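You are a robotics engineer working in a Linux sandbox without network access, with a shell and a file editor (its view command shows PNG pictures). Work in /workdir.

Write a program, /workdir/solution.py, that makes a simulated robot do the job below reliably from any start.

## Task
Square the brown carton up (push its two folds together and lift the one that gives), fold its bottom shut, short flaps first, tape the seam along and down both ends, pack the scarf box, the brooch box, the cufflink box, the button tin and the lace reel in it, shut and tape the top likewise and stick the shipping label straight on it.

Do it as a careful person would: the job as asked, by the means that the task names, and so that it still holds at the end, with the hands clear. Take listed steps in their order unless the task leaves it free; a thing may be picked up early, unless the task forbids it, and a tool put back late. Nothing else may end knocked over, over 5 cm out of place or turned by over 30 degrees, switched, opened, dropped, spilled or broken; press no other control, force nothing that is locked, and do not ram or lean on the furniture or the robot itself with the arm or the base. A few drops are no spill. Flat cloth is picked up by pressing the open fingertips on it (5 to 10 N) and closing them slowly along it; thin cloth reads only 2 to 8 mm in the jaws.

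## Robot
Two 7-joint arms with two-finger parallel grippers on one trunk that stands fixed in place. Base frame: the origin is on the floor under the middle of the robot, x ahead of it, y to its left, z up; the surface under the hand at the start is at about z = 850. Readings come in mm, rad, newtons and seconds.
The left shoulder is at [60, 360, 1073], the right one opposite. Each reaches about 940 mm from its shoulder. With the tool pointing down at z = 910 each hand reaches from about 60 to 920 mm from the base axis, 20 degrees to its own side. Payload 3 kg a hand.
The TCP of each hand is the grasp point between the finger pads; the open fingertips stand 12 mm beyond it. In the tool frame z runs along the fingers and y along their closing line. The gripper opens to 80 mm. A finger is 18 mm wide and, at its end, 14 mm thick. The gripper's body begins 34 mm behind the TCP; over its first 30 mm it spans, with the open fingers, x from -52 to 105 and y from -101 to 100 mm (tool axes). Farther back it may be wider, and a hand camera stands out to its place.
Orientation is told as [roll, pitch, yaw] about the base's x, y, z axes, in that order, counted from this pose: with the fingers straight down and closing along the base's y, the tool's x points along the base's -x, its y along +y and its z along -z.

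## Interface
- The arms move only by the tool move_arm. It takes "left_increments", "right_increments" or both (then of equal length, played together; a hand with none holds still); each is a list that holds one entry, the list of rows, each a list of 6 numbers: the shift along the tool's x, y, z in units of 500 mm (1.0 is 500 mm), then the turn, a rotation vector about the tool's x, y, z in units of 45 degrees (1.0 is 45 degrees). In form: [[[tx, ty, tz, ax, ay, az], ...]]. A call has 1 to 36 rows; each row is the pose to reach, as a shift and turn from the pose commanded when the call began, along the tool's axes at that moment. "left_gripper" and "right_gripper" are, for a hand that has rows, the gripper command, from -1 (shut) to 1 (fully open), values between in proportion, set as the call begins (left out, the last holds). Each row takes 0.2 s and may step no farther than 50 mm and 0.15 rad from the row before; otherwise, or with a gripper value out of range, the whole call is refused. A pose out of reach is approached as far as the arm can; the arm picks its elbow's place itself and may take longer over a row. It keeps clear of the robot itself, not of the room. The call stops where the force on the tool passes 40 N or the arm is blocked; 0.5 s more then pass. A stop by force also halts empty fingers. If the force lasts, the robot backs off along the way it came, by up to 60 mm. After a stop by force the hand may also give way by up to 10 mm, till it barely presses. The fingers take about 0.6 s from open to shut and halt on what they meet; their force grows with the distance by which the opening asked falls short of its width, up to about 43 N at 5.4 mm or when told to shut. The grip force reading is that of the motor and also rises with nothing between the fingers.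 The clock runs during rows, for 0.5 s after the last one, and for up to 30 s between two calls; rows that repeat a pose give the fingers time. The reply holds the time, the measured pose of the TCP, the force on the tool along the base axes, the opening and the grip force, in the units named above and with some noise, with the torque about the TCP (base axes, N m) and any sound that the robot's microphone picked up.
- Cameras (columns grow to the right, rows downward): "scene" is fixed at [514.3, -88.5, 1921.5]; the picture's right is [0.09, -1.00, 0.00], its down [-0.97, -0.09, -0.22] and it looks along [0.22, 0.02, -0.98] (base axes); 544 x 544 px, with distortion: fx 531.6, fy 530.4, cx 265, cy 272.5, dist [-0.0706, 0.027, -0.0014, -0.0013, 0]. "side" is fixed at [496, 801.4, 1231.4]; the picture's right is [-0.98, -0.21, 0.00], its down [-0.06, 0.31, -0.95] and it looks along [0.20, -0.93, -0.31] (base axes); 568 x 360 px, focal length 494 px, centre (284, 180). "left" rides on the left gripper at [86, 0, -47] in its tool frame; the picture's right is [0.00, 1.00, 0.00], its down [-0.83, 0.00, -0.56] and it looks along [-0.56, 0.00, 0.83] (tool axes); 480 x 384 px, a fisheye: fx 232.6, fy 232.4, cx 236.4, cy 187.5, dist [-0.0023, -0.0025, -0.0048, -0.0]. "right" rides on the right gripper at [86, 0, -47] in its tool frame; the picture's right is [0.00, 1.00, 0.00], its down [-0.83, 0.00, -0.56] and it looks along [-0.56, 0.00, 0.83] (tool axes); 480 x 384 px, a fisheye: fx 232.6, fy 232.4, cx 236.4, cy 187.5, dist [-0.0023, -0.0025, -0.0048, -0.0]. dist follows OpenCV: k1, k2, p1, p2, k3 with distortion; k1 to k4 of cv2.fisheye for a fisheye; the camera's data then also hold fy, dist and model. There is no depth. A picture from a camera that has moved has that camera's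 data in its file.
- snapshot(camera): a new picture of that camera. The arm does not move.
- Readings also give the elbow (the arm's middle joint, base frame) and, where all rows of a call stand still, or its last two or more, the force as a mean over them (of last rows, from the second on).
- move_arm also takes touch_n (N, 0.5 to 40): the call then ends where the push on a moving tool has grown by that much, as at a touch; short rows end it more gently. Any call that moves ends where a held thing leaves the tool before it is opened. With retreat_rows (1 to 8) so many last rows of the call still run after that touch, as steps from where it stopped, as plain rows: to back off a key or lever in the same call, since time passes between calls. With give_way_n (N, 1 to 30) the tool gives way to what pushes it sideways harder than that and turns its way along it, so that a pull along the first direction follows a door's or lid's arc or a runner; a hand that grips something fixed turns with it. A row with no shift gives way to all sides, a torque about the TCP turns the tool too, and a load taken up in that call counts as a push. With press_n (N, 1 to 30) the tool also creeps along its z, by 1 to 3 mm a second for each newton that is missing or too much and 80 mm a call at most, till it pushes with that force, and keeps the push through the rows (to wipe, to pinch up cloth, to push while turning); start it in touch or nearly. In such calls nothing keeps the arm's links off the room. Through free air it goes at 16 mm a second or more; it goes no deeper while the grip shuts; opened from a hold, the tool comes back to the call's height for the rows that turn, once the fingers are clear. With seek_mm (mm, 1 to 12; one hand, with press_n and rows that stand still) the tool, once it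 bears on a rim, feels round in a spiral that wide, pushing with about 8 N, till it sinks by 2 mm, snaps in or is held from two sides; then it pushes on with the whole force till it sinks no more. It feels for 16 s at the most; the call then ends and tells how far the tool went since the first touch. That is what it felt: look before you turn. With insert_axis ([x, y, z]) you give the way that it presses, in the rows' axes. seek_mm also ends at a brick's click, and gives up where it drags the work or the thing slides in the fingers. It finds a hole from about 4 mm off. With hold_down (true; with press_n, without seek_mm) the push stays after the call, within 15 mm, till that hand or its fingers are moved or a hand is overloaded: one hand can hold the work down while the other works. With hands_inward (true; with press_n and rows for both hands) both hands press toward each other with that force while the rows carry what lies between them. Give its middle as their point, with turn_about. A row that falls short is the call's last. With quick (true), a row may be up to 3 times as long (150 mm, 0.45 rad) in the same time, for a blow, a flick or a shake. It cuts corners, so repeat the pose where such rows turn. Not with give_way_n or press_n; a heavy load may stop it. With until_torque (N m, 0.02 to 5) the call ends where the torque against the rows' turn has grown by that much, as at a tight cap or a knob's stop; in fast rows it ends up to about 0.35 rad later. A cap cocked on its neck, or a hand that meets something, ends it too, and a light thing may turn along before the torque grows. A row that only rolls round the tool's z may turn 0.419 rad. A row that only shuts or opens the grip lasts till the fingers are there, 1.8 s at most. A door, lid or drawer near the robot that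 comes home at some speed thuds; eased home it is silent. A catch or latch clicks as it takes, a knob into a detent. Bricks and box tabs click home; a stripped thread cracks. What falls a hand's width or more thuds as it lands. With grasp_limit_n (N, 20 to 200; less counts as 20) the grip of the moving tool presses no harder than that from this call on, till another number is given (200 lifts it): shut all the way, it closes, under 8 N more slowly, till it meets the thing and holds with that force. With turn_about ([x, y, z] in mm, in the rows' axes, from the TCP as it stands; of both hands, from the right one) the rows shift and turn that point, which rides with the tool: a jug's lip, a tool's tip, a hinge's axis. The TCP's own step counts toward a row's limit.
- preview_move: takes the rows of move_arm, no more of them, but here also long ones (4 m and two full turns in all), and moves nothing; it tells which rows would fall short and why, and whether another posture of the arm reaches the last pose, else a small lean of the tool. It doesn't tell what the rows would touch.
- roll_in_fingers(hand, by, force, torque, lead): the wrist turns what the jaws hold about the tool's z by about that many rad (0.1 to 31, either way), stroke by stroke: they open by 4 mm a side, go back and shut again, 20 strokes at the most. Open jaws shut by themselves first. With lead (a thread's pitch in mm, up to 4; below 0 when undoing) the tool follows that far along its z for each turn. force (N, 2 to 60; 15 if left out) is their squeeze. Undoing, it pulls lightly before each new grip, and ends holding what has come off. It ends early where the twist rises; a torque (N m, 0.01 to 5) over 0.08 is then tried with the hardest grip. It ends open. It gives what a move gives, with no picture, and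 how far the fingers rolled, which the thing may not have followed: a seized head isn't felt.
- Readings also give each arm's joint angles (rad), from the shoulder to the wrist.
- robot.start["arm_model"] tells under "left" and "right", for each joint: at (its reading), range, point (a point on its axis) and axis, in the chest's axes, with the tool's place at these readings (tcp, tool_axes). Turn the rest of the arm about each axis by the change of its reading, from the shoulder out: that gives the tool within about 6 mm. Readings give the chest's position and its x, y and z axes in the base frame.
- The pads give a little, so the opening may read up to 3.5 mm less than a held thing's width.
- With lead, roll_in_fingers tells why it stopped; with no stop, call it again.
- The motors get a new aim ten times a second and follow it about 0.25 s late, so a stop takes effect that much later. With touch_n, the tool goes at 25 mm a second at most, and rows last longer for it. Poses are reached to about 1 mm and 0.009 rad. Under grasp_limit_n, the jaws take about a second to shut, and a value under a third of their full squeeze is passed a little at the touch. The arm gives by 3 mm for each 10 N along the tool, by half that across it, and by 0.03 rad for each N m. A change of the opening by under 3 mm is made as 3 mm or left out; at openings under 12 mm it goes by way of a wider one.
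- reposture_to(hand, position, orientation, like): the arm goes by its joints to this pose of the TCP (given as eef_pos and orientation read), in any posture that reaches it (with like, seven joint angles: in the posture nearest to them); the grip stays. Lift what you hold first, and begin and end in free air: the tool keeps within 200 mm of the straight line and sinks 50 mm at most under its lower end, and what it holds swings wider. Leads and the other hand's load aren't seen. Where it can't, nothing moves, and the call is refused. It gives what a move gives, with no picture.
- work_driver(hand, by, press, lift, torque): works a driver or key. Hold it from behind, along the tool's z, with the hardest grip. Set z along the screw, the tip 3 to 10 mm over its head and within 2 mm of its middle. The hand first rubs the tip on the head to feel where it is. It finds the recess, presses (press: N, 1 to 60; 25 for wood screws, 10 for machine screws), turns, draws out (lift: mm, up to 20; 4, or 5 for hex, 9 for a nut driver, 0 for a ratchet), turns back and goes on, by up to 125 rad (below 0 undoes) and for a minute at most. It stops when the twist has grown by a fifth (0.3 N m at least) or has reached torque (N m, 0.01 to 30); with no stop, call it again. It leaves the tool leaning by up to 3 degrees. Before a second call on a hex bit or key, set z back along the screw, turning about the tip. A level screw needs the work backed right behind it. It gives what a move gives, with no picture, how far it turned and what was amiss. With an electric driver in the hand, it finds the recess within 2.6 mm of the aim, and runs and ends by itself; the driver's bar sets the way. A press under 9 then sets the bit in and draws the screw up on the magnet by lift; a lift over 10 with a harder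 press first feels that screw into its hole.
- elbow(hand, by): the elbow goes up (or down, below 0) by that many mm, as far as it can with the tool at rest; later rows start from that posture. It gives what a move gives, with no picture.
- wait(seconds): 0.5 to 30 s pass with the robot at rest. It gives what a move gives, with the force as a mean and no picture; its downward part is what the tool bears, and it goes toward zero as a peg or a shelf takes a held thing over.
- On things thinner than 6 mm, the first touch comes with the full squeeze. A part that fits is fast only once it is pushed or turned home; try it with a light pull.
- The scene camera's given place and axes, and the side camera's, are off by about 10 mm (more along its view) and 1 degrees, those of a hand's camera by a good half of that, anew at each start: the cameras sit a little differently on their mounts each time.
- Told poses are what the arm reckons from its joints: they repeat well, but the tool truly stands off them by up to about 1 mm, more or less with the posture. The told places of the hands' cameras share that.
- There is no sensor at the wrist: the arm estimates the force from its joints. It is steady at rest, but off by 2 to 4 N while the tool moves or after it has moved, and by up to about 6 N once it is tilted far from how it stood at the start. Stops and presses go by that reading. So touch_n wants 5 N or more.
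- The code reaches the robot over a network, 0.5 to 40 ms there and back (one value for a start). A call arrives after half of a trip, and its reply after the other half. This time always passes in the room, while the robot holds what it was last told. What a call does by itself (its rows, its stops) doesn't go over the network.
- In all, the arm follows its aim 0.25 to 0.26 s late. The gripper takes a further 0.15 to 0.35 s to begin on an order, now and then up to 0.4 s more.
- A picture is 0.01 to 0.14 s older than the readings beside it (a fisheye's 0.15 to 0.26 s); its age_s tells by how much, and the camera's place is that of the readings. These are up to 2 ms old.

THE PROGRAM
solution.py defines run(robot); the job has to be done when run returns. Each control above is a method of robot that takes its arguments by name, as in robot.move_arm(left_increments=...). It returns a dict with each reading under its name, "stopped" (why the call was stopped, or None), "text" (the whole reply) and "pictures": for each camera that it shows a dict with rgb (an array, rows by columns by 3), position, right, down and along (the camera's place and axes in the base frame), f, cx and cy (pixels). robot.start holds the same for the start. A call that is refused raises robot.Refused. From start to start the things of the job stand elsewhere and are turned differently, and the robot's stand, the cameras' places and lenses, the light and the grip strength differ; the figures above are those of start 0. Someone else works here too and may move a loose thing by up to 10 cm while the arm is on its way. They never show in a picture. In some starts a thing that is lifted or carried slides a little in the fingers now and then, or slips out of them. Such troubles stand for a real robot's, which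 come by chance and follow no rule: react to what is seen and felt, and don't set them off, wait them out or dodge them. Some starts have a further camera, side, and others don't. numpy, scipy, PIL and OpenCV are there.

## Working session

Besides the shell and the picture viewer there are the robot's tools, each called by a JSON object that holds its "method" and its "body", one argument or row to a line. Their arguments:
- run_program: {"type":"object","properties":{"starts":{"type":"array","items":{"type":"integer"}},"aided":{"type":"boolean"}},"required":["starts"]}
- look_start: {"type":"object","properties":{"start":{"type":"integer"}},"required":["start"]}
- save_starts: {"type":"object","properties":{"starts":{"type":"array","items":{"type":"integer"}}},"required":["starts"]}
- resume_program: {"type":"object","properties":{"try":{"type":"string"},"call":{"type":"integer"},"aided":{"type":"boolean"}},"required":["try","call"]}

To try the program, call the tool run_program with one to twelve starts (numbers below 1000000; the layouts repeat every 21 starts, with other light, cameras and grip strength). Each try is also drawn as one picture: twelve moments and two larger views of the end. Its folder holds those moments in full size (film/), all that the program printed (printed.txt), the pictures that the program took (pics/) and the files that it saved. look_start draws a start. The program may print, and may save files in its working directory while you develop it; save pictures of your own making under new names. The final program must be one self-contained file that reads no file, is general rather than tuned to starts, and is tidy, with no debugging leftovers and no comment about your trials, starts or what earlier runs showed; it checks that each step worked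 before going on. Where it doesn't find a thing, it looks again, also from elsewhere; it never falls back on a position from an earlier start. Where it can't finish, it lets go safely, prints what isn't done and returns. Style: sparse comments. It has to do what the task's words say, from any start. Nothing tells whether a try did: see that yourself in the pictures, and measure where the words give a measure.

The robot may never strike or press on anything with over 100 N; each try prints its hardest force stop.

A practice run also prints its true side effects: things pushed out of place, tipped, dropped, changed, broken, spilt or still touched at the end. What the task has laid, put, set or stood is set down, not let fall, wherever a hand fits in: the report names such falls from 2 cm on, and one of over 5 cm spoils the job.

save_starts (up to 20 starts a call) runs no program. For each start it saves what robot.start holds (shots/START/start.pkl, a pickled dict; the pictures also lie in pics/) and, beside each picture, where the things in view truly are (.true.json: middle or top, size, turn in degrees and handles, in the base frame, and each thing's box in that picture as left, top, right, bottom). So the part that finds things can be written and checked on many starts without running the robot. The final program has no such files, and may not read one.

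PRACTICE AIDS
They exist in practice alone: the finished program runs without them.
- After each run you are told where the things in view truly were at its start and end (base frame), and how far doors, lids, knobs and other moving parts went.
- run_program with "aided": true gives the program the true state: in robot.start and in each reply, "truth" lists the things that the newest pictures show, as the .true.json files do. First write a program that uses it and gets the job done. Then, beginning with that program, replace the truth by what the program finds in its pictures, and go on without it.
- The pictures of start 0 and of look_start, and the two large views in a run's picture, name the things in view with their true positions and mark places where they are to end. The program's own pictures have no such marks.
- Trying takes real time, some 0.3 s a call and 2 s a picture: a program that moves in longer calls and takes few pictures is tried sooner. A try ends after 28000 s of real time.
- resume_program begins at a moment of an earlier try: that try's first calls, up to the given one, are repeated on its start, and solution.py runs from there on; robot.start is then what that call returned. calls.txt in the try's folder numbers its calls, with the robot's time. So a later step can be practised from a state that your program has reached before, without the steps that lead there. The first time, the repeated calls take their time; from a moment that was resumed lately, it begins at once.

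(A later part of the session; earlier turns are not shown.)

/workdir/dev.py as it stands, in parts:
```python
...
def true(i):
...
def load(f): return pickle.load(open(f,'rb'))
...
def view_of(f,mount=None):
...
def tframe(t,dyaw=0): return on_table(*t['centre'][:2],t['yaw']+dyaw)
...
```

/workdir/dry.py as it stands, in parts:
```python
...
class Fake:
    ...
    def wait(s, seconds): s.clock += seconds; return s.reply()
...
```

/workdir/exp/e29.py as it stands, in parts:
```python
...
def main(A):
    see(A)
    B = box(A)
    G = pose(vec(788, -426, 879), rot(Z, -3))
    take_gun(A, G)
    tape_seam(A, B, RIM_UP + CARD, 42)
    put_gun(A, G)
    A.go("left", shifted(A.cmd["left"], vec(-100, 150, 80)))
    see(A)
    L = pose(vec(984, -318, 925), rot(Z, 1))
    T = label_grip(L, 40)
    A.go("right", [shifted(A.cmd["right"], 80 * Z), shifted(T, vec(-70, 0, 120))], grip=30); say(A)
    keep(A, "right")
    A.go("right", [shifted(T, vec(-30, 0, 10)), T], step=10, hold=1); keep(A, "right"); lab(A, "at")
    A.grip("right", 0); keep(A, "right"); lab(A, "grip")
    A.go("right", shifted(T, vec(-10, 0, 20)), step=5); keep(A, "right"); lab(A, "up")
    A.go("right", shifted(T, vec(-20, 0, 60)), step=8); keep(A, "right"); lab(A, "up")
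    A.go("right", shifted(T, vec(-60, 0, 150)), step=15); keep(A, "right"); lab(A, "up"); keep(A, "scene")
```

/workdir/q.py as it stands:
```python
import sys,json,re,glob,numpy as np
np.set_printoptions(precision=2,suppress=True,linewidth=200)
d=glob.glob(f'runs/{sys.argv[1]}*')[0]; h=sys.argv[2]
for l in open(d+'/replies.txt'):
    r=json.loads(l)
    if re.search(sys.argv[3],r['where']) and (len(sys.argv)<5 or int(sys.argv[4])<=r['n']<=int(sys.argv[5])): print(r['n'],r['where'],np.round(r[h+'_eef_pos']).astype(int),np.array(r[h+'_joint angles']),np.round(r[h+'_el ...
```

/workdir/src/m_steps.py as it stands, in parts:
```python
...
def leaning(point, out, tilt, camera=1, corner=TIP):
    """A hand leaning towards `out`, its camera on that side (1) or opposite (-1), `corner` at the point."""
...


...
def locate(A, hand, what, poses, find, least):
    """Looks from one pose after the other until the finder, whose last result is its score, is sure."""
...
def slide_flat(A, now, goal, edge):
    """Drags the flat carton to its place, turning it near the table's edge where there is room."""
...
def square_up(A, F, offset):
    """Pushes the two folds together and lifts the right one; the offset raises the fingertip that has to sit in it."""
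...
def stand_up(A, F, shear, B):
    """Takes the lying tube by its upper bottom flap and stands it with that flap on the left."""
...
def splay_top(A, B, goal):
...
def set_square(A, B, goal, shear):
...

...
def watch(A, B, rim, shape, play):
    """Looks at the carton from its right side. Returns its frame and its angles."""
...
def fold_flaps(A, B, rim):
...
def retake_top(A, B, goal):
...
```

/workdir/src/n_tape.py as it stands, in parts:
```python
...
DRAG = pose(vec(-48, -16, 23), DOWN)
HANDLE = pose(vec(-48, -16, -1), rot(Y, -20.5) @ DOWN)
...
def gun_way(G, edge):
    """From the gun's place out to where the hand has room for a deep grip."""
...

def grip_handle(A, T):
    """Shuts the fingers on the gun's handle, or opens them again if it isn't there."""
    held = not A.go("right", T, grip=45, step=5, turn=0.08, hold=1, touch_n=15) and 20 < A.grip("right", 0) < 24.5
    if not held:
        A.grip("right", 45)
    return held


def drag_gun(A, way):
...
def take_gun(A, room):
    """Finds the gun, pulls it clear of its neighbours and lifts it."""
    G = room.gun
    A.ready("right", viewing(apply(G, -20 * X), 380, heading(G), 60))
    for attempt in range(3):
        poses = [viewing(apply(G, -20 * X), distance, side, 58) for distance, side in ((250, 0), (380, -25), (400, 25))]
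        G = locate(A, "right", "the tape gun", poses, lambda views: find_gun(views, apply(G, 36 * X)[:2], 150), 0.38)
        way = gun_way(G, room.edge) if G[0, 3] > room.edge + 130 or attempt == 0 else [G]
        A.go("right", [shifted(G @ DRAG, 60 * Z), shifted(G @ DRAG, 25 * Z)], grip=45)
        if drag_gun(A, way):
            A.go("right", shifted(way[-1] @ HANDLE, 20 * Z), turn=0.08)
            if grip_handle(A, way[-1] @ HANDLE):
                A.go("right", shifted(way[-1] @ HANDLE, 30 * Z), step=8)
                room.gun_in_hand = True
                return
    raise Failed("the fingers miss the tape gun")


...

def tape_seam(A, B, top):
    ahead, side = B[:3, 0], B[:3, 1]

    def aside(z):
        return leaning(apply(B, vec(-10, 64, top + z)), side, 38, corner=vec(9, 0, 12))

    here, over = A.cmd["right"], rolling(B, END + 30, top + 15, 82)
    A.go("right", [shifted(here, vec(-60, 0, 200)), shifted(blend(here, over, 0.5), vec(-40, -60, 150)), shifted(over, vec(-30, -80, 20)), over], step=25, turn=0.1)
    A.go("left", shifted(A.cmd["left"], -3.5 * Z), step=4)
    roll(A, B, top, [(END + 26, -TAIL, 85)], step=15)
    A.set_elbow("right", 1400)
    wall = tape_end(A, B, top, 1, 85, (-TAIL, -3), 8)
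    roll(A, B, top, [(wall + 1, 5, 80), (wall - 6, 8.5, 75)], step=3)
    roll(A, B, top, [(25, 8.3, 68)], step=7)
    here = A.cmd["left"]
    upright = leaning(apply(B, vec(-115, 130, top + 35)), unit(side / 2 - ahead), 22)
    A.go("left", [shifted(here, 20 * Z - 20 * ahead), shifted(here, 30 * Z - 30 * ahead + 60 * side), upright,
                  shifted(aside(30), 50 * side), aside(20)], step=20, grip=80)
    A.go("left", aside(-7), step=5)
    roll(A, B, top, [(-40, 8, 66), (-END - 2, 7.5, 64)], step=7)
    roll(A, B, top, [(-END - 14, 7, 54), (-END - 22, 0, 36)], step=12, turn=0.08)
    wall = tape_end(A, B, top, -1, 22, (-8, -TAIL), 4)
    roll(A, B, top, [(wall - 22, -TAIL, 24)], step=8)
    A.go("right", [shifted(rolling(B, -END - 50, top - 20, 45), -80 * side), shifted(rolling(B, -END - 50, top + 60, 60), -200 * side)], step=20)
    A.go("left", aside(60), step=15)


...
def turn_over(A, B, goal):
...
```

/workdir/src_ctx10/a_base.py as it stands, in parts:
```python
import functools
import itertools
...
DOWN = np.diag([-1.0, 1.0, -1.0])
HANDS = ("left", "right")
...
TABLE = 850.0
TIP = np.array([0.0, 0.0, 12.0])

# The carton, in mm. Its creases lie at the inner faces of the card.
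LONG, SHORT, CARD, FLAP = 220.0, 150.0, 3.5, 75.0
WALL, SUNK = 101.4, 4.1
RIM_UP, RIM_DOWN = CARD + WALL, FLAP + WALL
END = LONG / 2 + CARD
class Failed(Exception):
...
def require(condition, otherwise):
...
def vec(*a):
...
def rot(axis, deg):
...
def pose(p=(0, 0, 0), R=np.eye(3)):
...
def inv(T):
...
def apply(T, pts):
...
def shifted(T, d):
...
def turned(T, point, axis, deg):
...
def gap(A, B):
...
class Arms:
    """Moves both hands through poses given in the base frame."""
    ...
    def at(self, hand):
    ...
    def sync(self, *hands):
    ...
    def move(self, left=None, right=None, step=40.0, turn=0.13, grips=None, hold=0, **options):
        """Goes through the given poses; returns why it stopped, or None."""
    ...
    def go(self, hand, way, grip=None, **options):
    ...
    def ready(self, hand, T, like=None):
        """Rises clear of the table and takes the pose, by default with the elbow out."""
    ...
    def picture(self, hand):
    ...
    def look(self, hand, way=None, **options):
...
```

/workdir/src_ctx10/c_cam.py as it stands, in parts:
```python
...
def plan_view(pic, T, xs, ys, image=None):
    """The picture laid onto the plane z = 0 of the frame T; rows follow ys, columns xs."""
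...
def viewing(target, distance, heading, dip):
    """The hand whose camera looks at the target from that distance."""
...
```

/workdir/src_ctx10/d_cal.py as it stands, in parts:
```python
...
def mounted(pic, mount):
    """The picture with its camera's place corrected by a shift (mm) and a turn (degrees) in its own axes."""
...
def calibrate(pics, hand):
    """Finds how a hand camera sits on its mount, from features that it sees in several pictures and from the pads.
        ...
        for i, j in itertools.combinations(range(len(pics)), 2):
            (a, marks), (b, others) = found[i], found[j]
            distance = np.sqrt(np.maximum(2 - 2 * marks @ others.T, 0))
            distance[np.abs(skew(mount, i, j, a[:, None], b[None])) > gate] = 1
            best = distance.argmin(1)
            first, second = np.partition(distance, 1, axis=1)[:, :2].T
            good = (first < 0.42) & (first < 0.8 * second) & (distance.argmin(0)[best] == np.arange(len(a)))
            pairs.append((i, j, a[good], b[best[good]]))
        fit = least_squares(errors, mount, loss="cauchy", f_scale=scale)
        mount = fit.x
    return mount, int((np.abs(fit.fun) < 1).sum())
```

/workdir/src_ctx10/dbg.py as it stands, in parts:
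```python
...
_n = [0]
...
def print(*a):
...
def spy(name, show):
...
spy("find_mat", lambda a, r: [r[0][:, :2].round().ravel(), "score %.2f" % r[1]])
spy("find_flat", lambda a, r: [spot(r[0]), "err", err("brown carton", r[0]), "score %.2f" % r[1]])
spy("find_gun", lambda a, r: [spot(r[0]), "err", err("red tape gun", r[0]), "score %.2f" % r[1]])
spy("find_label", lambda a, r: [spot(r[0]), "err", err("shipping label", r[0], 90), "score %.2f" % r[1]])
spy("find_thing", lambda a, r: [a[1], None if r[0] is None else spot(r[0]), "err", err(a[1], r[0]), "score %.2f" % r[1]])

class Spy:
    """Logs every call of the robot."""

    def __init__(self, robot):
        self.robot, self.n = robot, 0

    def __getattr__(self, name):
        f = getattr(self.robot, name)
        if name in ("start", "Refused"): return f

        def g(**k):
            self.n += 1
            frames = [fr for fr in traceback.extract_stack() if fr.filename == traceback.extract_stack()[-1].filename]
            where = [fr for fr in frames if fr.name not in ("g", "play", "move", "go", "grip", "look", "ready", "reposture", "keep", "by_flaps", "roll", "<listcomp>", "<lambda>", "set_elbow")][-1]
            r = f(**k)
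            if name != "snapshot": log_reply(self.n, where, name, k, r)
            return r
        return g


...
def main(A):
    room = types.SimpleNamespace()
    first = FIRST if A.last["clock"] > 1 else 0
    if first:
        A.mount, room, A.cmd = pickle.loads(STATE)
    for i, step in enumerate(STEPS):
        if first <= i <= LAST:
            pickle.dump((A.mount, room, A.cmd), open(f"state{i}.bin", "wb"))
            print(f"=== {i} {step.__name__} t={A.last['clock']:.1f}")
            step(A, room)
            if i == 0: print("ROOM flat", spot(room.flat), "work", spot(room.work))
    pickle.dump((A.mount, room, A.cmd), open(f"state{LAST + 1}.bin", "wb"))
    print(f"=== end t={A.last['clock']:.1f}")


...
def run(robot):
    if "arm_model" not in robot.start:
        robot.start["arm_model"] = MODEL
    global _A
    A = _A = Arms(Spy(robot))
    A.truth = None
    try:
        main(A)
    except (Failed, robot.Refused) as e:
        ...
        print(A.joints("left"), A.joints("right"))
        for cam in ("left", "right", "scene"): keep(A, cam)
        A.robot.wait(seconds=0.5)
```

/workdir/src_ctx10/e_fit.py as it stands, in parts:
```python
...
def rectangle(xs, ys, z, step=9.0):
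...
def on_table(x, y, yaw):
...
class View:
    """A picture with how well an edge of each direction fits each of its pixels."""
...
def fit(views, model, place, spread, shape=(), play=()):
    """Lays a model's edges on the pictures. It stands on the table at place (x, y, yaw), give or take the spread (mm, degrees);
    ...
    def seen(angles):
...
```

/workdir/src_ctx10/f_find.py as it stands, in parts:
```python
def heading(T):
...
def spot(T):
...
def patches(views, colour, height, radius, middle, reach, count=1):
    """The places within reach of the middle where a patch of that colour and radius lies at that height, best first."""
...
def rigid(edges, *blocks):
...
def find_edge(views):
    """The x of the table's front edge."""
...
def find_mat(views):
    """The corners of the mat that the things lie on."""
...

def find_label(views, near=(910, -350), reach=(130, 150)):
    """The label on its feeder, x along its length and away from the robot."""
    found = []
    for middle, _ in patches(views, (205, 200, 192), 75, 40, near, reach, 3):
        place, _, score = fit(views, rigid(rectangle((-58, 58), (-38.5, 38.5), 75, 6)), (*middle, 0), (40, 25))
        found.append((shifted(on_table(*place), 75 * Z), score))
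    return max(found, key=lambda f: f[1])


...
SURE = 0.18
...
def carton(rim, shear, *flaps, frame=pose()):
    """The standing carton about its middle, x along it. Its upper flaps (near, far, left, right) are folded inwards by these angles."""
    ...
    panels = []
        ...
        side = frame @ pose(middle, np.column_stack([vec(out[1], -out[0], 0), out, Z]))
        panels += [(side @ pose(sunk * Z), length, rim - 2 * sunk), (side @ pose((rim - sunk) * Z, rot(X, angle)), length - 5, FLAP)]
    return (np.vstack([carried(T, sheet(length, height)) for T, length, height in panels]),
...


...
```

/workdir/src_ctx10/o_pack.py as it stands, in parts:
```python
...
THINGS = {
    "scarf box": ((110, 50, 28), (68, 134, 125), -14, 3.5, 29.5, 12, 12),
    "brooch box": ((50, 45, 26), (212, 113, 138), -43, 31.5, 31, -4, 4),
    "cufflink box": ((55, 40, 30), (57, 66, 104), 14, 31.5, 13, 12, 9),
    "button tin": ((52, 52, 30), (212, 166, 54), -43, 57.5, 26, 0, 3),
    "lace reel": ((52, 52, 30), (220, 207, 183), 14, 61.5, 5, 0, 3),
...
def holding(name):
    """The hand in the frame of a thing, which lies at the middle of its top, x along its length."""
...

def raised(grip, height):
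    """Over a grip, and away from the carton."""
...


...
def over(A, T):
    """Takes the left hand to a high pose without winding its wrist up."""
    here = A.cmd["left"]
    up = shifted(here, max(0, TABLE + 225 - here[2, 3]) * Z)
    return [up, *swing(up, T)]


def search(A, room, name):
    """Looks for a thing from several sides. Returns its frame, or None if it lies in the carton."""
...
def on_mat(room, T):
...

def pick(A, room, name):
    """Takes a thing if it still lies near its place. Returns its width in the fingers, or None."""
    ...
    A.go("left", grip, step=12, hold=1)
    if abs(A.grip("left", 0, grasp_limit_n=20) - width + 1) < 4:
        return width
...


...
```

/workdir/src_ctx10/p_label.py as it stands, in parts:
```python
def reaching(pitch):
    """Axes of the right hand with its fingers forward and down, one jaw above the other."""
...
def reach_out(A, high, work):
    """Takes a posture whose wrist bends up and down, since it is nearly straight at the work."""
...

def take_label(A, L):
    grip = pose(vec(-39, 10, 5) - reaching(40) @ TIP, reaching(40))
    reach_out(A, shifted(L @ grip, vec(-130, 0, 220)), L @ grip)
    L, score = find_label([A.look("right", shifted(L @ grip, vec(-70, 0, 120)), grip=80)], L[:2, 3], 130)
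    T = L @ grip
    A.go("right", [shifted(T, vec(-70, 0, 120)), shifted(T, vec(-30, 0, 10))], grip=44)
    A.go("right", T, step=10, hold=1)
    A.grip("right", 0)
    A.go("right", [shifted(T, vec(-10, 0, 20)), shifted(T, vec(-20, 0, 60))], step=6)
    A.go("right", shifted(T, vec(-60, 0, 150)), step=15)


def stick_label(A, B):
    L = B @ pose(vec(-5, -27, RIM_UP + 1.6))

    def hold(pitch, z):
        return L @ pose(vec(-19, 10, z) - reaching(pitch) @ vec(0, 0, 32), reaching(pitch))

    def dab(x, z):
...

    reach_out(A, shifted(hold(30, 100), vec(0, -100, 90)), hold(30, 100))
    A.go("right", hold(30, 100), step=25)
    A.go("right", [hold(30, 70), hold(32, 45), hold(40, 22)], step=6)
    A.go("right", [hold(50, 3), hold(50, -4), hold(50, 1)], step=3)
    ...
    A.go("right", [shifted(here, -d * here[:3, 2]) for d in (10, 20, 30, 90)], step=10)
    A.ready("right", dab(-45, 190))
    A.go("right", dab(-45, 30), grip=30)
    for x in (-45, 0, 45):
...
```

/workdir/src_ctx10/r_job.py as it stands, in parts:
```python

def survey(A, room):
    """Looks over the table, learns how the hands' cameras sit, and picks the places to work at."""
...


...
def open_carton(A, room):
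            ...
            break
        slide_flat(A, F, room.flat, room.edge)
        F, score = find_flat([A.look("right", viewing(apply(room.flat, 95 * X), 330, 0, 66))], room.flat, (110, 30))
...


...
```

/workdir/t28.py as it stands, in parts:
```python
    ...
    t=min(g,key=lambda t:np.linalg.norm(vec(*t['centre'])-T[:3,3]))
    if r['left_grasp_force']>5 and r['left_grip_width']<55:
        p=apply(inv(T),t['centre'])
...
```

```bash
cd /workdir && python3 - <<'E'
def sub(f,a,b,n=1):
    s=open('src/'+f).read(); assert s.count(a)>=1,(f,a); open('src/'+f,'w').write(s.replace(a,b) if n==0 else s.replace(a,b,n))
def between(f,a,b,new):
    s=open('src/'+f).read(); i=s.index(a); j=s.index(b,i) if b else len(s); open('src/'+f,'w').write(s[:i]+new+s[j:])

between('n_tape.py','    G = room.gun\n','    raise Failed("the fingers miss','''    G, pulled = room.gun, False
    A.ready("right", viewing(apply(G, -20 * X), 380, heading(G), 60))
    for _ in range(3):
        poses = [viewing(apply(G, -20 * X), distance, side, 58) for distance, side in ((250, 0), (380, -25), (400, 25))]
        G = locate(A, "right", "the tape gun", poses, lambda views: find_gun(views, apply(G, 36 * X)[:2], 150), 0.38)
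        if not pulled:
            room.gun = G
        way = [G, *gun_way(room.gun, room.edge)[1 + pulled:]]
        A.go("right", [shifted(G @ DRAG, 60 * Z), shifted(G @ DRAG, 25 * Z)], grip=45)
        if drag_gun(A, way):
            pulled = True
            A.go("right", shifted(way[-1] @ HANDLE, 14 * Z), turn=0.08)
            if grip_handle(A, way[-1] @ HANDLE):
                room.gun_in_hand = True
                A.go("right", shifted(way[-1] @ HANDLE, 30 * Z), step=8)
                return
''')
sub('n_tape.py','''    def aside(z):
        return leaning(apply(B, vec(-10, 64, top + z)), side, 38, corner=vec(9, 0, 12))

''','''    def aside(z):
        return steadying(B, -10, top + z)

''')
sub('n_tape.py','def tape_seam(','''def steadying(B, x, z):
    """The left hand with its fingertips on the left rim of the shut carton."""
    return leaning(apply(B, vec(x, 64, z)), B[:3, 1], 38, corner=vec(9, 0, 12))


def tape_seam(''')

between('o_pack.py','def pick(',None,'''def seen_again(A, room, name, reach):
    """Looks for a thing near its last place. Returns how far it has moved, or None if it isn't there."""
    before = room.things[name]
    T, score = find_thing([A.look("left")], name, before[:2, 3], reach, 7 * on_mat(room, before))
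    if score > SURE:
        room.things[name] = T
        return gap(before, T)[0]


def pick(A, room, name):
    """Takes a thing if it still lies where it was last seen. Returns its width in the fingers, or None."""
    walls = [(room.carton @ F, half) for F, half in carton(RIM_UP, 90, 0, 0, -38, -50)[1]]
    others = [(F @ pose(-THINGS[n][0][2] / 2 * Z), vec(*THINGS[n][0]) / 2) for n, F in room.things.items() if n != name]
    grip, _ = reach_for(A, name, room.things[name], walls, others)
    A.go("left", [*over(A, raised(grip, 170)), raised(grip, 70)], grip=80, hold=2)
    moved = seen_again(A, room, name, 120)
    if moved is None:
        room.things[name] = search(A, room, name)
    if moved is None or moved > 20:
        return None
    grip, width = reach_for(A, name, room.things[name], walls, others)
    if gap(A.cmd["left"], grip)[1] > 0.5:
        A.go("left", over(A, raised(grip, 170)))
    A.go("left", [raised(grip, 70), raised(grip, 40)], grip=width + 20)
    between = not A.go("left", grip, step=5, hold=1, touch_n=15) and (seen_again(A, room, name, 40) or 0) < 6
    if between and abs(A.grip("left", 0, grasp_limit_n=20) - width + 1) < 4:
        return width
    A.grip("left", width + 25)
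    A.go("left", [raised(grip, 35), raised(grip, 70)])
    return None


def put_in(A, B, name, width):
    """Returns whether the thing is then seen in its place."""
    size, _, y, base, lean, _, drop = THINGS[name]
    place = B @ pose(vec(0, y, base + size[2] + drop), rot(Z, -90 if lean > 10 else -100)) @ holding(name)
    here, above = A.cmd["left"], shifted(place, (TABLE + 225 - place[2, 3]) * Z)
    A.go("left", [raised(here, 35), raised(here, 110)])
    A.go("left", over(A, shifted(above, vec(-20, 220, 0))) + [above])
    A.go("left", shifted(place, 40 * Z), step=20)
    A.go("left", place, step=5, touch_n=12)
    A.grip("left", width + 14)
    view = A.look("left", [shifted(A.cmd["left"], 30 * Z), above], step=20)
    return find_thing([view], name, apply(B, y * Y)[:2], 40, base)[1] > 0.1


def pack(A, room, name):
    for _ in range(8):
        width = pick(A, room, name)
        if width:
            try:
                placed = put_in(A, room.carton, name, width)
            except Slipped:
                placed = False
                A.go("left", A.cmd["left"], hold=8)
            room.things[name] = None if placed else search(A, room, name)
        if room.things[name] is None:
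            del room.things[name]
            return
    raise Failed(f"the {name} can't be carried")
''')

sub('f_find.py','''def find_label(views, near=(910, -350), reach=(130, 150)):
    """The label on its feeder, x along its length and away from the robot."""
    found = []
    for middle, _ in patches(views, (205, 200, 192), 75, 40, near, reach, 3):
        place, _, score = fit(views, rigid(rectangle((-58, 58), (-38.5, 38.5), 75, 6)), (*middle, 0), (40, 25))
        found.append((shifted(on_table(*place), 75 * Z), score))
    return max(found, key=lambda f: f[1])
''','''def find_label(views, near=(910, -350), reach=(130, 150), height=75, yaw=0):
    """The label, by default on its feeder, x along its length and away from the robot."""
    found = []
    for middle, _ in patches(views, (205, 200, 192), height, 40, near, reach, 3):
        place, _, score = fit(views, rigid(rectangle((-58, 58), (-38.5, 38.5), height, 6)), (*middle, yaw), (40, 25))
        found.append((shifted(on_table(*place), height * Z), score))
    return max(found, key=lambda f: f[1])


def tape_share(view, B, top):
    """The share of the seam that has the tape's warmer colour on both of its sides."""
    rgb = plan_view(view.pic, B @ pose(top * Z), np.arange(-102, 103, 4.0), vec(-52, 52, -8, 8)) + 12.0
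    warmth = np.log(rgb[..., 0] / rgb[..., 2])
    return (warmth[2:].min(0) > np.median(warmth[:2]) + 0.12).mean()
''')

between('p_label.py','def take_label','def stick_label','''def take_label(A, L):
    grip = pose(vec(-39, 10, 5) - reaching(40) @ TIP, reaching(40))
    reach_out(A, shifted(L @ grip, vec(-130, 0, 220)), L @ grip)
    for _ in range(3):
        poses = [shifted(L @ grip, vec(*d)) for d in ((-70, 0, 120), (-110, 50, 190), (-110, -50, 190))]
        L = locate(A, "right", "the label", poses, lambda views: find_label(views, L[:2, 3], 130), 0.5)
        T = L @ grip
        A.go("right", [shifted(T, vec(-70, 0, 120)), shifted(T, vec(-30, 0, 10))], grip=44)
        if not A.go("right", T, step=5, hold=1, touch_n=15) and 0.2 < A.grip("right", 0) < 1.5:
            A.go("right", [shifted(T, vec(-10, 0, 20)), shifted(T, vec(-20, 0, 60))], step=6)
            A.go("right", shifted(T, vec(-60, 0, 150)), step=15)
            return
        A.grip("right", 44)
        A.go("right", shifted(T, vec(-40, 0, 10)), step=10)
    raise Failed("the fingers miss the label")


''')
sub('p_label.py','''    A.go("right", hold(30, 100), step=25)
''','''    A.move([steadying(B, 45, RIM_UP + z) for z in (170, 25)], hold(30, 100), step=25)
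    A.go("left", steadying(B, 45, RIM_UP - 2), step=5)
''')
sub('p_label.py','''    A.ready("right", dab(-45, 190))
''','''    A.go("left", [steadying(B, 45, RIM_UP + 60), shifted(steadying(B, 0, RIM_UP + 200), 200 * B[:3, 1])])
    A.ready("right", dab(-45, 190))
''')

between('r_job.py','def survey(',None,'''PARK = {"left": pose(vec(520, 250, 1170), DOWN), "right": pose(vec(520, -300, 1170), DOWN)}


def look_round(A, targets):
    """Looks at a target with each hand from five sides and learns how the cameras sit."""
    angles = (380, 0, 66), (340, -50, 56), (270, -10, 50), (340, 45, 58), (300, 5, 68)
    for hand, target in zip(HANDS, targets):
        A.ready(hand, viewing(target, *angles[0]))
    pics, blocks = {h: [] for h in HANDS}, []
    for angle in angles:
        A.move(*[viewing(target, *angle) for target in targets], grips={"left": 80, "right": 80}, hold=2)
        blocks.append(A.blocks())
        for hand in HANDS:
            pics[hand].append(A.picture(hand))
    for hand in HANDS:
        A.mount[hand] = calibrate(pics[hand], A.at(hand))
    return [[View(mounted(pic, A.mount[hand]), b) for pic, b in zip(pics[hand], blocks)] for hand in HANDS]


def survey(A, room):
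    wanted = {
        "edge": (lambda: find_edge(left + right), 0.25),
        "mat": (lambda: find_mat(left), 0.25),
        "gun": (lambda: find_gun(right), 0.35),
        "label": (lambda: find_label(right), 0.45),
        "carton": (lambda: find_flat(right, on_table(720, -50, -90), ((130, 190), 45)), 0.28),
        **{name: (lambda name=name: find_thing(left, name, (740, 240), (220, 280)), SURE) for name in THINGS},
    }
    found = {}
    for x, y in ((720, 170), (760, 300), (660, 220)):
        left, right = look_round(A, (vec(x, y, TABLE), vec(x + 10, -185 - y / 2, TABLE)))
        for name in wanted.keys() - found.keys():
            find, least = wanted[name]
            place, score = find()
            if score > least:
                found[name] = place
        if len(found) == len(wanted):
            break
    require(len(found) == len(wanted), "not to be seen: " + ", ".join(wanted.keys() - found.keys()))
    room.things = {name: found.pop(name) for name in THINGS}
    vars(room).update(found)
    lay_out(room)


def lay_out(room):
    """Picks the places to work at."""
    left, right = room.mat[:, 1].min(), room.gun[1, 3] + 64
    room.flat = on_table(np.clip(700, room.edge + 135, room.edge + 155), min(max(-15, right + 345), left - 160), -90)
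    room.work = on_table(np.clip(room.edge + 120, 672, 692), np.clip(left - 130, -90, -40), -11)
    room.packing = on_table(room.work[0, 3], np.clip(left - 180, -95, -40), -23)


def see_flat(A, near):
    poses = [viewing(apply(near, 95 * X), *angle) for angle in ((330, 0, 66), (400, 30, 60), (400, -30, 60))]
    return locate(A, "right", "the flat carton", poses, lambda views: find_flat(views, near, (110, 30)), 0.3)


def open_carton(A, room):
    F = room.carton
    for offset in (0, -1.3, 1.2, 0):
        for _ in range(3):
            if gap(F, room.flat)[0] > 12 or gap(F, room.flat)[1] > 0.06:
                slide_flat(A, F, room.flat, room.edge)
                F = see_flat(A, room.flat)
        square_up(A, F, offset)
        F, shear, score = find_tube([A.look("left")], F)
        if shear > 30 and score > 0.22:
            break
        F = see_flat(A, F)
    else:
        raise Failed("the carton's fold doesn't lift")
    standing = on_table(*room.work[:2, 3], 15)
    stand_up(A, F, shear, standing)
    set_square(A, standing, room.work, shear + 10)


def shut_bottom(A, room):
    room.carton = fold_flaps(A, room.work, RIM_DOWN)


def see_shut(A, room, rim):
    room.carton, _ = watch(A, room.carton, rim, (90, 90, 90, 90, 90), (4, 0, 0, 0, 0))


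def tape(A, room, rim):
    take_gun(A, room)
    tape_seam(A, room.carton, rim + CARD)
    put_gun(A, room)
    A.ready("left", PARK["left"])
    see_shut(A, room, rim)
    require(tape_share(A.look("right"), room.carton, rim) > 0.85, "the tape doesn't cover the seam")


def tape_bottom(A, room):
    tape(A, room, RIM_DOWN)


def turn_up(A, room):
    upright = on_table(*room.work[:2, 3], 0)
    turn_over(A, room.carton, upright)
    splay_top(A, upright, room.packing)
    room.carton = room.packing


def fill(A, room):
    for name in THINGS:
        pack(A, room, name)


def shut_top(A, room):
    retake_top(A, room.carton, room.work)
    room.carton = fold_flaps(A, room.work, RIM_UP)


def tape_top(A, room):
    tape(A, room, RIM_UP)


def label(A, room):
    take_label(A, room.label)
    stick_label(A, room.carton)
    see_shut(A, room, RIM_UP)
    B = room.carton
    L, score = find_label([A.look("right")], B[:2, 3], 60, RIM_UP + 2, heading(B))
    require(score > 0.45 and abs(heading(inv(B) @ L)) < 6, "the label isn't seen lying straight on the carton")


STEPS = {
    "find the things": survey,
    "square the carton up": open_carton,
    "fold its bottom shut": shut_bottom,
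    "tape its bottom": tape_bottom,
    "turn it over": turn_up,
    "pack the things": fill,
    "fold its top shut": shut_top,
    "tape its top": tape_top,
    "stick the label on": label,
}


def let_go(A, room):
    """Sets down what the hands hold and takes them away."""
    with contextlib.suppress(Failed, A.robot.Refused):
        A.sync()
        if room.gun_in_hand:
            A.go("right", shifted(A.cmd["right"], vec(0, -60, 60)), step=15)
            put_gun(A, room)
    with contextlib.suppress(Failed, A.robot.Refused):
        laden = [h for h in HANDS if A.width(h) > 0.2 and A.last[h + "_grasp_force"] > 8]
        if laden:
            drop = min(A.cmd[h][2, 3] for h in laden) - TABLE - 14
            A.move(**{h: shifted(A.cmd[h], -drop * Z) for h in laden}, step=5, touch_n=6)
    for hand in HANDS:
        with contextlib.suppress(Failed, A.robot.Refused):
            A.grip(hand, min(80, A.width(hand) + 25))
            back = shifted(A.cmd[hand], -40 * A.cmd[hand][:3, 2])
            A.go(hand, [back, shifted(back, max(0, 1170 - back[2, 3]) * Z)], step=15)


def run(robot):
    A, room, left_to_do = Arms(robot), types.SimpleNamespace(gun_in_hand=False), dict(STEPS)
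    try:
        for name, step in STEPS.items():
            step(A, room)
            del left_to_do[name]
        A.ready("right", PARK["right"])
    except (Failed, robot.Refused) as trouble:
        print("Stopped:", trouble)
        let_go(A, room)
    print("Not done: " + ", ".join(left_to_do) if left_to_do else "The carton is packed, taped and labelled.")
''')
sub('a_base.py','import functools','import contextlib\nimport functools')
sub('d_cal.py','    return mount, int((np.abs(fit.fun) < 1).sum())','    return mount')
sub('d_cal.py','''        fit = least_squares(errors, mount, loss="cauchy", f_scale=scale)
        mount = fit.x
''','''        mount = least_squares(errors, mount, loss="cauchy", f_scale=scale).x
''')

# debugging layer
sub('dbg.py','    room = types.SimpleNamespace()\n','    global _room\n    room = types.SimpleNamespace(gun_in_hand=False)\n')
sub('dbg.py','    for i, step in enumerate(STEPS):\n','    _room = room\n    for i, step in enumerate(STEPS.values()):\n')
sub('dbg.py','''        A.robot.wait(seconds=0.5)
''','''        let_go(A, _room)
''')
sub('dbg.py','''class Spy:''','''spy("tape_share", lambda a, r: ["%.2f" % r])
_tape = tape
ENDS = True


def tape(A, room, rim):
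    _tape(A, room, rim)
    if not ENDS: return
    B = room.carton
    try:
        A.look("right", viewing(apply(B, vec(-END, 0, rim - 40)), 190, heading(B) + 50, 38))
        A.go("right", viewing(apply(B, (rim - 10) * Z), 300, heading(B) + 65, 50))
        A.look("right", viewing(apply(B, vec(END, 0, rim - 40)), 190, heading(B) + 135, 45))
    except Failed as e: print("ENDS", e)
    pickle.dump((B, rim), open(f"p{_n[0]:02d}.ends", "wb"))
    A.go("right", viewing(apply(B, (rim - 10) * Z), 300, heading(B) + 65, 50))


class Spy:''')
sub('dbg.py','"set_elbow")','"set_elbow", "locate", "seen_again")')
E
cat > t16.py <<'E'
exec(open('dev.py').read()); exec(open('dry.py').read())
Arms.look=lambda s,h,way=None,**o:(s.go(h,way,hold=2,**o) if way is not None else None)
find_carton=lambda views,B,rim,shape,play,spread=0:(B,np.array(shape,float),1)
find_tube=lambda v,F:(F,42,1)
find_flat=lambda v,F,s:(F,1)
find_gun=lambda *a:(room.gun,1)
find_label=lambda *a:(room.label if len(a)<4 else room.carton,1)
find_thing=lambda v,n,*a:(room.things[n],1)
tape_share=lambda *a:1
_mv=Fake.move_arm
def mv(s,**k):
    r=_mv(s,**k); fn=[f.name for f in traceback.extract_stack()]
    if 'touch_n' in k and 'slide_flat' in fn: r['stopped']='touch'
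    r['text']='rip rip'; r['left_force']=[0,0,8]
    if 'grasp_limit_n' in k and k['grasp_limit_n']==20: r['left_grip_width']=W[0]-1
    if 'grip_handle' in fn: r['right_grip_width']=22
    if 'take_label' in fn: r['right_grip_width']=.6
    return r
Fake.move_arm=mv
_tg,_pg=take_gun,put_gun
def take_gun(A,G): r=_tg(A,G); Fake.gun=True; return r
def put_gun(A,G): _pg(A,G); Fake.gun=False
W=[0]
_rf=reach_for
def reach_for(*a):
    r=_rf(*a); W[0]=r[1]; return r
_tape=tape
def tape(A,room,rim):
    _tape(A,room,rim); B=room.carton
    if len(sys.argv)>4:
        A.look("right", viewing(apply(B, vec(-END, 0, rim - 40)), 190, heading(B) + 50, 38))
        A.go("right", viewing(apply(B, (rim - 10) * Z), 300, heading(B) + 65, 50))
        A.look("right", viewing(apply(B, vec(END, 0, rim - 40)), 190, heading(B) + 135, 45))
        A.go("right", viewing(apply(B, (rim - 10) * Z), 300, heading(B) + 65, 50))
n=int(sys.argv[1]); edge=float(sys.argv[2]); T=true(n)
room=types.SimpleNamespace(edge=edge)
room.things={k:shifted(tframe(T[k]),(8+THINGS[k][0][2])*Z) for k in THINGS}
room.mat=apply(tframe(T['brooch box']),[(-48,-126,0),(143,-126,0),(143,126,0),(-48,126,0)])
room.gun=shifted(on_table(edge+200,float(sys.argv[3]),0),29*Z); room.label=shifted(tframe(T['shipping label'],90),75*Z)
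room.carton=tframe(T['brown carton'])
lay_out(room)
print(spot(room.flat),spot(room.work))
A=Arms(Fake()); Fake.near=18
for h,t in zip(HANDS,(vec(720, 170, TABLE), vec(730, -270, TABLE))): A.ready(h,viewing(t,300,5,68))
for st in list(STEPS.values())[1:]:
    print('==',st.__name__,round(A.robot.clock),A.robot.calls); st(A,room)
A.ready("right", PARK["right"])
E
./build.sh && (python3 t16.py 1 551 -543 ends > /tmp/o1 2>&1 & python3 t16.py 2 585 -425 ends > /tmp/o2 2>&1; wait; cat /tmp/o1 /tmp/o2 | cut -c1-170)
```

```text
[700.   -83.15 -90.  ] [672.   -53.15 -11.  ]
== open_carton 7 1
== shut_bottom 103 33
  ~~ arms 16 right j6/hand row 3/3 fold_short:201:A.move(*both(a), step=5, turn=0.08)
  ~~ arms 13 right j6/hand row 2/2 fold_short:201:A.move(*both(a), step=5, turn=0.08)
  ~~ arms 11 right j6/hand row 1/1 fold_short:201:A.move(*both(a), step=5, turn=0.08)
  ~~ arms 9 right j6/hand row 2/5 fold_short:201:A.move(*both(a), step=5, turn=0.08)
  ~~ arms 16 right j6/hand row 1/4 fold_short:201:A.move(*both(a), step=5, turn=0.08)
== tape_bottom 200 88
  !! right miss 21 q4 0.49 j2 0.73 [ 806. -109. 1091.] [ 0.2  1.   0.2  0.5 -0.   1.7 -1.8] tape:33:A.look("right", viewing(apply(B, vec(END, 0, rim - 40)), 190
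  !! right miss 6 q4 0.49 j2 0.75 [ 612. -136. 1208.] [ 0.2  0.   0.1  1.7  0.1  1.3 -0.6] tape:34:A.go("right", viewing(apply(B, (rim - 10) * Z), 300, heading
== turn_up 304 131
== fill 362 152
== shut_top 469 202
  ~~ arms 17 right j6/hand row 1/1 fold_short:201:A.move(*both(a), step=5, turn=0.08)
  ~~ arms 11 right j6/hand row 2/5 fold_short:201:A.move(*both(a), step=5, turn=0.08)
  ~~ arms 8 right j6/hand row 8/8 fold_flaps:242:A.go("right", [press(-12, 42, 15), press(-3, 27, 15)], step=
  ~~ arms 18 left j7/j6 row 7/10 fold_flaps:245:A.go("left", [corner(B, rim, 20), corner(B, rim, 42)], turn=
== tape_top 580 263
  !! right miss 7 q4 0.49 j2 0.63 [ 806. -109. 1020.] [ 0.2  1.1  0.2  0.5 -0.   1.6 -1.8] tape:33:A.look("right", viewing(apply(B, vec(END, 0, rim - 40)), 190
== label 686 307
  !! right miss 0 q4 1.56 j6 0.05 [ 752. -423. 1058.] [-0.3  0.5  0.1  1.6 -2.5 -0.4  0.7] locate:21:*found, score = find([A.look(hand, [shifted(here, max(0, T[2
[720. -15. -90.] [692. -40. -11.]
== open_carton 7 1
== shut_bottom 99 33
  ~~ arms 15 right j6/hand row 2/2 fold_short:201:A.move(*both(a), step=5, turn=0.08)
  ~~ arms 13 right j6/hand row 1/1 fold_short:201:A.move(*both(a), step=5, turn=0.08)
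  ~~ arms 9 right j6/hand row 2/5 fold_short:201:A.move(*both(a), step=5, turn=0.08)
  ~~ arms 18 right j6/hand row 1/4 fold_short:201:A.move(*both(a), step=5, turn=0.08)
== tape_bottom 196 88
  !! right miss 39 q4 0.49 j2 0.72 [ 826.  -96. 1091.] [ 0.2  1.   0.2  0.5 -0.   1.6 -1.8] tape:33:A.look("right", viewing(apply(B, vec(END, 0, rim - 40)), 190
  !! right miss 23 q4 0.49 j2 0.74 [ 632. -123. 1208.] [ 0.3  0.1  0.1  1.6  0.   1.3 -0.6] tape:34:A.go("right", viewing(apply(B, (rim - 10) * Z), 300, heading
== turn_up 300 131
== fill 358 152
  !! left miss 3 q4 0.49 j7 0.24 [859. 320. 951.] [-0.1  1.   0.2  0.9 -0.   1.2  1.1] pick:102:A.go("left", [*over(A, raised(grip, 170)), raised(grip, 70)]
  !! left miss 8 q4 0.49 j7 0.50 [ 698.  -26. 1075.] [ 0.4  0.7  0.3  1.  -0.1  1.4  1.6] put_in:126:A.go("left", over(A, shifted(above, vec(-20, 220, 0))) + [ab
== shut_top 466 202
  ~~ arms 17 right j6/hand row 1/1 fold_short:201:A.move(*both(a), step=5, turn=0.08)
  ~~ arms 11 right j6/hand row 2/5 fold_short:201:A.move(*both(a), step=5, turn=0.08)
  ~~ arms 17 left j6/hand row 5/8 fold_short:199:A.move(guide, [start, first], step=20, turn=0.1)
== tape_top 577 263
  !! right miss 25 q4 0.49 j2 0.62 [ 826.  -96. 1020.] [ 0.2  1.1  0.2  0.5 -0.   1.6 -1.8] tape:33:A.look("right", viewing(apply(B, vec(END, 0, rim - 40)), 190
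  !! right miss 8 q4 0.49 j2 0.65 [ 632. -123. 1137.] [ 0.3  0.1  0.1  1.8  0.   1.2 -0.6] tape:34:A.go("right", viewing(apply(B, (rim - 10) * Z), 300, heading
== label 682 307
```

```bash
cd /workdir && cat > ed.py <<'E'
def sub(f,a,b,n=1):
    s=open('/workdir/src/'+f).read(); assert s.count(a)>=1,(f,a); open('/workdir/src/'+f,'w').write(s.replace(a,b) if n==0 else s.replace(a,b,n))
def between(f,a,b,new):
    s=open('/workdir/src/'+f).read(); i=s.index(a); j=s.index(b,i) if b else len(s); open('/workdir/src/'+f,'w').write(s[:i]+new+s[j:])
E
python3 - <<'E'
exec(open('/workdir/ed.py').read())
sub('dbg.py','190, heading(B) + 135, 45','180, heading(B) + 125, 62')
between('o_pack.py','def raised(','def reach_for','''def higher(T, by):
    """Far out the arm can only rise if it also draws back."""
    return shifted(T, max(0, by) * vec(-0.5 * (T[0, 3] > 740), 0, 1))


def raised(grip, height):
    """Over a grip, and away from the carton."""
    return higher(shifted(grip, vec(0, 0.4 * max(0, height - 35), min(height, 70))), height - 70)


''')
sub('o_pack.py','''    here = A.cmd["left"]
    up = shifted(here, max(0, TABLE + 225 - here[2, 3]) * Z)
''','''    up = higher(A.cmd["left"], TABLE + 225 - A.cmd["left"][2, 3])
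''')
between('p_label.py','def take_label','def stick_label','''def take_label(A, L):
    def near(x, y, z, pitch=30):
        return L @ pose(vec(x - 39, y + 10, z + 5) - reaching(40) @ TIP, reaching(pitch))

    reach_out(A, near(-130, 0, 220), near(0, 0, 0, 40))
    for _ in range(3):
        poses = near(-70, 0, 120), near(-110, 50, 190), near(-110, -50, 190)
        L = locate(A, "right", "the label", poses, lambda views: find_label(views, L[:2, 3], 130), 0.5)
        A.go("right", [near(-70, 0, 120), near(-30, 0, 10, 40)], grip=44)
        if not A.go("right", near(0, 0, 0, 40), step=5, hold=1, touch_n=15) and 0.2 < A.grip("right", 0) < 1.5:
            A.go("right", [near(-10, 0, 20, 40), near(-20, 0, 60, 40)], step=6)
            A.go("right", near(-60, 0, 150), step=15)
            return
        A.grip("right", 44)
        A.go("right", near(-40, 0, 10, 40), step=10)
    raise Failed("the fingers miss the label")


''')
E
sed -i 's/190, heading(B) + 135, 45/180, heading(B) + 125, 62/' t16.py
./build.sh && (python3 t16.py 1 551 -543 ends > /tmp/o1 2>&1 & python3 t16.py 16 551 -394 ends > /tmp/o3 2>&1 & python3 t16.py 2 585 -425 ends > /tmp/o2 2>&1; wait; cat /tmp/o1 /tmp/o2 /tmp/o3 | grep -v 'fold_short\|^==' | cut -c1-170); python3 - <<'E'
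exec(open('/workdir/dev.py').read())
for f in ('073_start27/p19','073_start27/p34','073_start24/p19','073_start24/p31','073_start37/p19','073_start37/p34','073_start27/p16','073_start24/p28','073_start27/p36','073_start24/p33','073_start37/p36'):
    v=view_of(f'runs/{f}_right.pkl'); n,B,rim,sh=load(f'runs/{f}.fit')
    B2,s,sc=find_carton([v],B,rim,(90,90,90,90,90),(4,0,0,0,0))
    L,ls=find_label([v],B2[:2,3],60,RIM_UP+2,heading(B2))
    print(f,spot(inv(B)@B2).round(1),'%.2f'%sc,'tape %.2f'%tape_share(v,B2,rim),'label %.2f'%ls,spot(inv(B2)@L).round(1))
E
```

```text
[700.   -83.15 -90.  ] [672.   -53.15 -11.  ]
  !! right miss 4 q4 0.49 j2 0.73 [ 785.  -78. 1090.] [ 0.4  1.  -0.1  0.5 -0.   1.6 -1.6] tape:33:A.look("right", viewing(apply(B, vec(END, 0, rim - 40)), 180
  ~~ arms 8 right j6/hand row 8/8 fold_flaps:242:A.go("right", [press(-12, 42, 15), press(-3, 27, 15)], step=
  ~~ arms 18 left j7/j6 row 7/10 fold_flaps:245:A.go("left", [corner(B, rim, 20), corner(B, rim, 42)], turn=
  !! right miss 0 q4 2.00 j6 0.06 [ 752. -430. 1058.] [-0.   0.4 -0.3  2.  -1.  -0.5 -0.8] locate:21:*found, score = find([A.look(hand, [shifted(here, max(0, T[2
  !! right miss 0 q4 1.75 j6 0.06 [ 792. -426.  948.] [-0.2  0.7 -0.1  1.8 -1.3 -0.4 -0.5] take_label:21:A.go("right", [near(-70, 0, 120), near(-30, 0, 10, 40)], gri
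[720. -15. -90.] [692. -40. -11.]
  !! right miss 22 q4 0.49 j2 0.72 [ 805.  -65. 1090.] [ 0.4  1.  -0.1  0.5 -0.   1.6 -1.6] tape:33:A.look("right", viewing(apply(B, vec(END, 0, rim - 40)), 180
  !! right miss 9 q4 0.49 j2 0.75 [ 632. -123. 1208.] [ 0.6  0.1 -0.2  1.6  0.1  1.3 -0.6] tape:34:A.go("right", viewing(apply(B, (rim - 10) * Z), 300, heading
  !! right miss 7 q4 0.49 j2 0.63 [ 805.  -65. 1018.] [ 0.4  1.1 -0.1  0.5 -0.   1.5 -1.6] tape:33:A.look("right", viewing(apply(B, vec(END, 0, rim - 40)), 180
[700.  15. -90.] [672. -40. -11.]
  !! right miss 8 q4 0.49 j2 0.73 [ 785.  -65. 1090.] [ 0.5  1.  -0.1  0.5 -0.   1.6 -1.6] tape:33:A.look("right", viewing(apply(B, vec(END, 0, rim - 40)), 180
  ~~ arms 9 right j6/hand row 8/8 fold_flaps:242:A.go("right", [press(-12, 42, 15), press(-3, 27, 15)], step=
  ~~ arms 18 left j7/j6 row 7/10 fold_flaps:245:A.go("left", [corner(B, rim, 20), corner(B, rim, 42)], turn=
  !! right miss 0 q4 2.66 j5 0.05 [ 376.   19. 1049.] [ 0.3 -0.3  0.5  2.7  2.8  0.8 -0.8] roll:72:A.go("right", [rolling(B, x, top + z, slope) for x, z, slope
  !! right miss 0 q4 2.73 j5 0.05 [ 385.   17. 1008.] [ 0.3 -0.2  0.5  2.7  2.8  0.9 -0.9] roll:72:A.go("right", [rolling(B, x, top + z, slope) for x, z, slope
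073_start27/p19 [0.3 0.1 0. ] 0.34 tape 1.00 label 0.31 [-63.  -13.   -0.4]
073_start27/p34 [-0.6 -0.4 -0.4] 0.34 tape 1.00 label 0.31 [ 57.2 -14.6   0.7]
073_start24/p19 [-0.3  0.6 -0.4] 0.33 tape 1.00 label 0.28 [96. -9.  0.]
073_start24/p31 [ 0.2  0.2 -0. ] 0.36 tape 1.00 label 0.30 [51.5 37.6 -0.7]
073_start37/p19 [0.5 0.1 0.2] 0.36 tape 1.00 label 0.34 [110.6 -10.9  -0.7]
073_start37/p34 [0.1 0.1 0. ] 0.38 tape 1.00 label 0.32 [53.  37.4  0. ]
073_start27/p16 [ 1.3 -2.2  0.4] 0.38 tape 0.00 label 0.24 [ 4.1 16.4 -0. ]
073_start24/p28 [ 1.   0.2 -0. ] 0.42 tape 0.00 label 0.51 [ 49.9 -40.7   0.4]
073_start27/p36 [-0.3  0.1 -0.2] 0.34 tape 0.44 label 0.59 [ -4.1 -28.5   1.1]
073_start24/p33 [-0.5  0.3 -0.4] 0.34 tape 0.42 label 0.67 [ -4.7 -28.1   0.4]
073_start37/p36 [-0.2 -0.1 -0. ] 0.36 tape 0.44 label 0.67 [  0.1 -29.2   0.4]
```

```bash
cd /workdir && python3 - <<'E'
exec(open('/workdir/ed.py').read())
sub('a_base.py','RIM_UP, RIM_DOWN = CARD + WALL, FLAP + WALL','RIM_UP, RIM_DOWN = CARD / 2 + WALL, FLAP + WALL')
sub('a_base.py',"# The carton, in mm. Its creases lie at the inner faces of the card.","# The carton's inner size, its card and flaps, in mm. The short flaps' creases are sunk below the rim.")
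sub('p_label.py','RIM_UP + 1.6','RIM_UP + CARD')
sub('f_find.py','''(side @ pose((rim - sunk) * Z, rot(X, angle)), length - 5, FLAP)]''','''(turned(side @ pose((rim - sunk) * Z), apply(side, vec(0, CARD / 2, rim - sunk)), side[:3, 0], angle), length - 5, FLAP)]''')
sub('dbg.py','180, heading(B) + 125, 62','170, heading(B) + 110, 68')
E
sed -i 's/180, heading(B) + 125, 62/170, heading(B) + 110, 68/' t16.py
for s in 27 37 24; do python3 q.py 073_start$s right 'reach_out|take_label' | head -6 | tail -5; done;  python3 - <<'E'
exec(open('/workdir/dev.py').read())
for f,t in (('073_start27/p19',(-4,-1.7)),('073_start27/p34',(-3.7,-2.8)),('073_start24/p19',(-3.4,-1.9)),('073_start24/p31',(-2.7,-2.8)),('073_start37/p19',(-2.9,-.1)),('073_start37/p34',(-1.9,-2.3)),('073_start27/p16',(.4,.4)),('073_start24/p28',(-.2,.3)),('073_start27/p31',(-2,-1.3)),('073_start37/p31',(-2,-1)),('073_start37/p16',(1.3,-.9))):
    v=view_of(f'runs/{f}_right.pkl'); n,B,rim,sh=load(f'runs/{f}.fit'); rim=RIM_UP if rim<150 else RIM_DOWN
    held=f[-2:] in ('16','28') or f.endswith(('27/p31','37/p31'))
    B2,s,sc=find_carton([v],B,rim,*(((90,90,90,80,80),(4,0,0,15,15)) if held else ((90,90,90,90,90),(4,0,0,0,0))))
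    print(f,(spot(inv(B)@B2)+(*t,0)).round(1),'%.2f'%sc,s.round())
E
```

```text
359 reach_out:1188 [ 695 -412 1158] [ 0.61  0.28 -0.95  1.69 -2.31 -0.54  0.79] [ 207 -340 1364]
360 take_label:1194 [ 755 -412 1058] [ 0.29  0.47 -0.64  1.68 -1.93 -0.42  0.42] [ 267 -350 1325]
362 take_label:1196 [ 798 -414  949] [-0.4   0.66  0.22  1.61 -2.01 -0.08  0.2 ] [ 304 -444 1273]
363 take_label:1197 [ 828 -415  938] [-0.25  0.74  0.03  1.53 -1.67 -0.15 -0.06] [ 326 -425 1251]
364 take_label:1198 [ 832 -415  945] [-0.24  0.74  0.02  1.52 -1.66 -0.15 -0.06] [ 326 -424 1251]
361 reach_out:1188 [ 681 -266 1158] [ 1.03 -0.11 -0.94  2.24 -0.79  0.12 -0.83] [ 125 -382 1392]
362 take_label:1194 [ 741 -265 1058] [ 0.5   0.27 -0.37  2.17  0.   -0.15 -1.45] [ 213 -311 1357]
364 take_label:1196 [ 783 -264  949] [ 0.32  0.58 -0.21  2.01 -0.04 -0.3  -1.4 ] [ 293 -300 1293]
365 take_label:1197 [ 813 -265  938] [ 0.28  0.66 -0.18  1.88 -0.06 -0.27 -1.38] [ 313 -303 1272]
366 take_label:1198 [ 814 -264  947] [ 0.28  0.66 -0.18  1.88 -0.06 -0.28 -1.38] [ 311 -304 1274]
349 reach_out:1188 [ 759 -423 1158] [-1.18  0.32  1.1   1.96 -0.98  0.26 -0.8 ] [ 179 -455 1362]
350 take_label:1194 [ 819 -422 1057] [-0.8   0.6   0.76  1.72 -1.4   0.25 -0.5 ] [ 259 -484 1300]
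352 take_label:1196 [ 864 -422  950] [-0.63  0.88  0.62  1.48 -1.67  0.24 -0.31] [ 320 -490 1222]
353 take_label:1197 [ 893 -424  938] [-0.59  0.99  0.63  1.34 -1.58  0.27 -0.45] [ 338 -486 1190]
354 take_label:1198 [ 894 -424  946] [-0.58  0.98  0.62  1.33 -1.6   0.26 -0.42] [ 337 -486 1193]
073_start27/p19 [-0.4  0.   0. ] 0.35 [89. 90. 90. 90. 90.]
073_start27/p34 [-0.9 -0.3 -0.2] 0.33 [90. 90. 90. 90. 90.]
073_start24/p19 [ 1.   0.5 -0.4] 0.34 [89. 90. 90. 90. 90.]
073_start24/p31 [ 1. -0. -0.] 0.35 [90. 90. 90. 90. 90.]
073_start37/p19 [ 1.   1.2 -0.2] 0.36 [89. 90. 90. 90. 90.]
073_start37/p34 [ 1.2  0.2 -0.4] 0.39 [90. 90. 90. 90. 90.]
073_start27/p16 [1.1 0.7 0. ] 0.43 [88. 90. 90. 90. 90.]
073_start24/p28 [ 1.9  1.2 -0. ] 0.51 [90. 90. 90. 89. 85.]
073_start27/p31 [ 0.1  0.5 -0.2] 0.47 [90. 90. 90. 88. 84.]
073_start37/p31 [0.8 1.1 0.2] 0.52 [90. 90. 90. 89. 85.]
073_start37/p16 [ 0.8  0.7 -0.4] 0.48 [88. 90. 90. 92. 86.]
```

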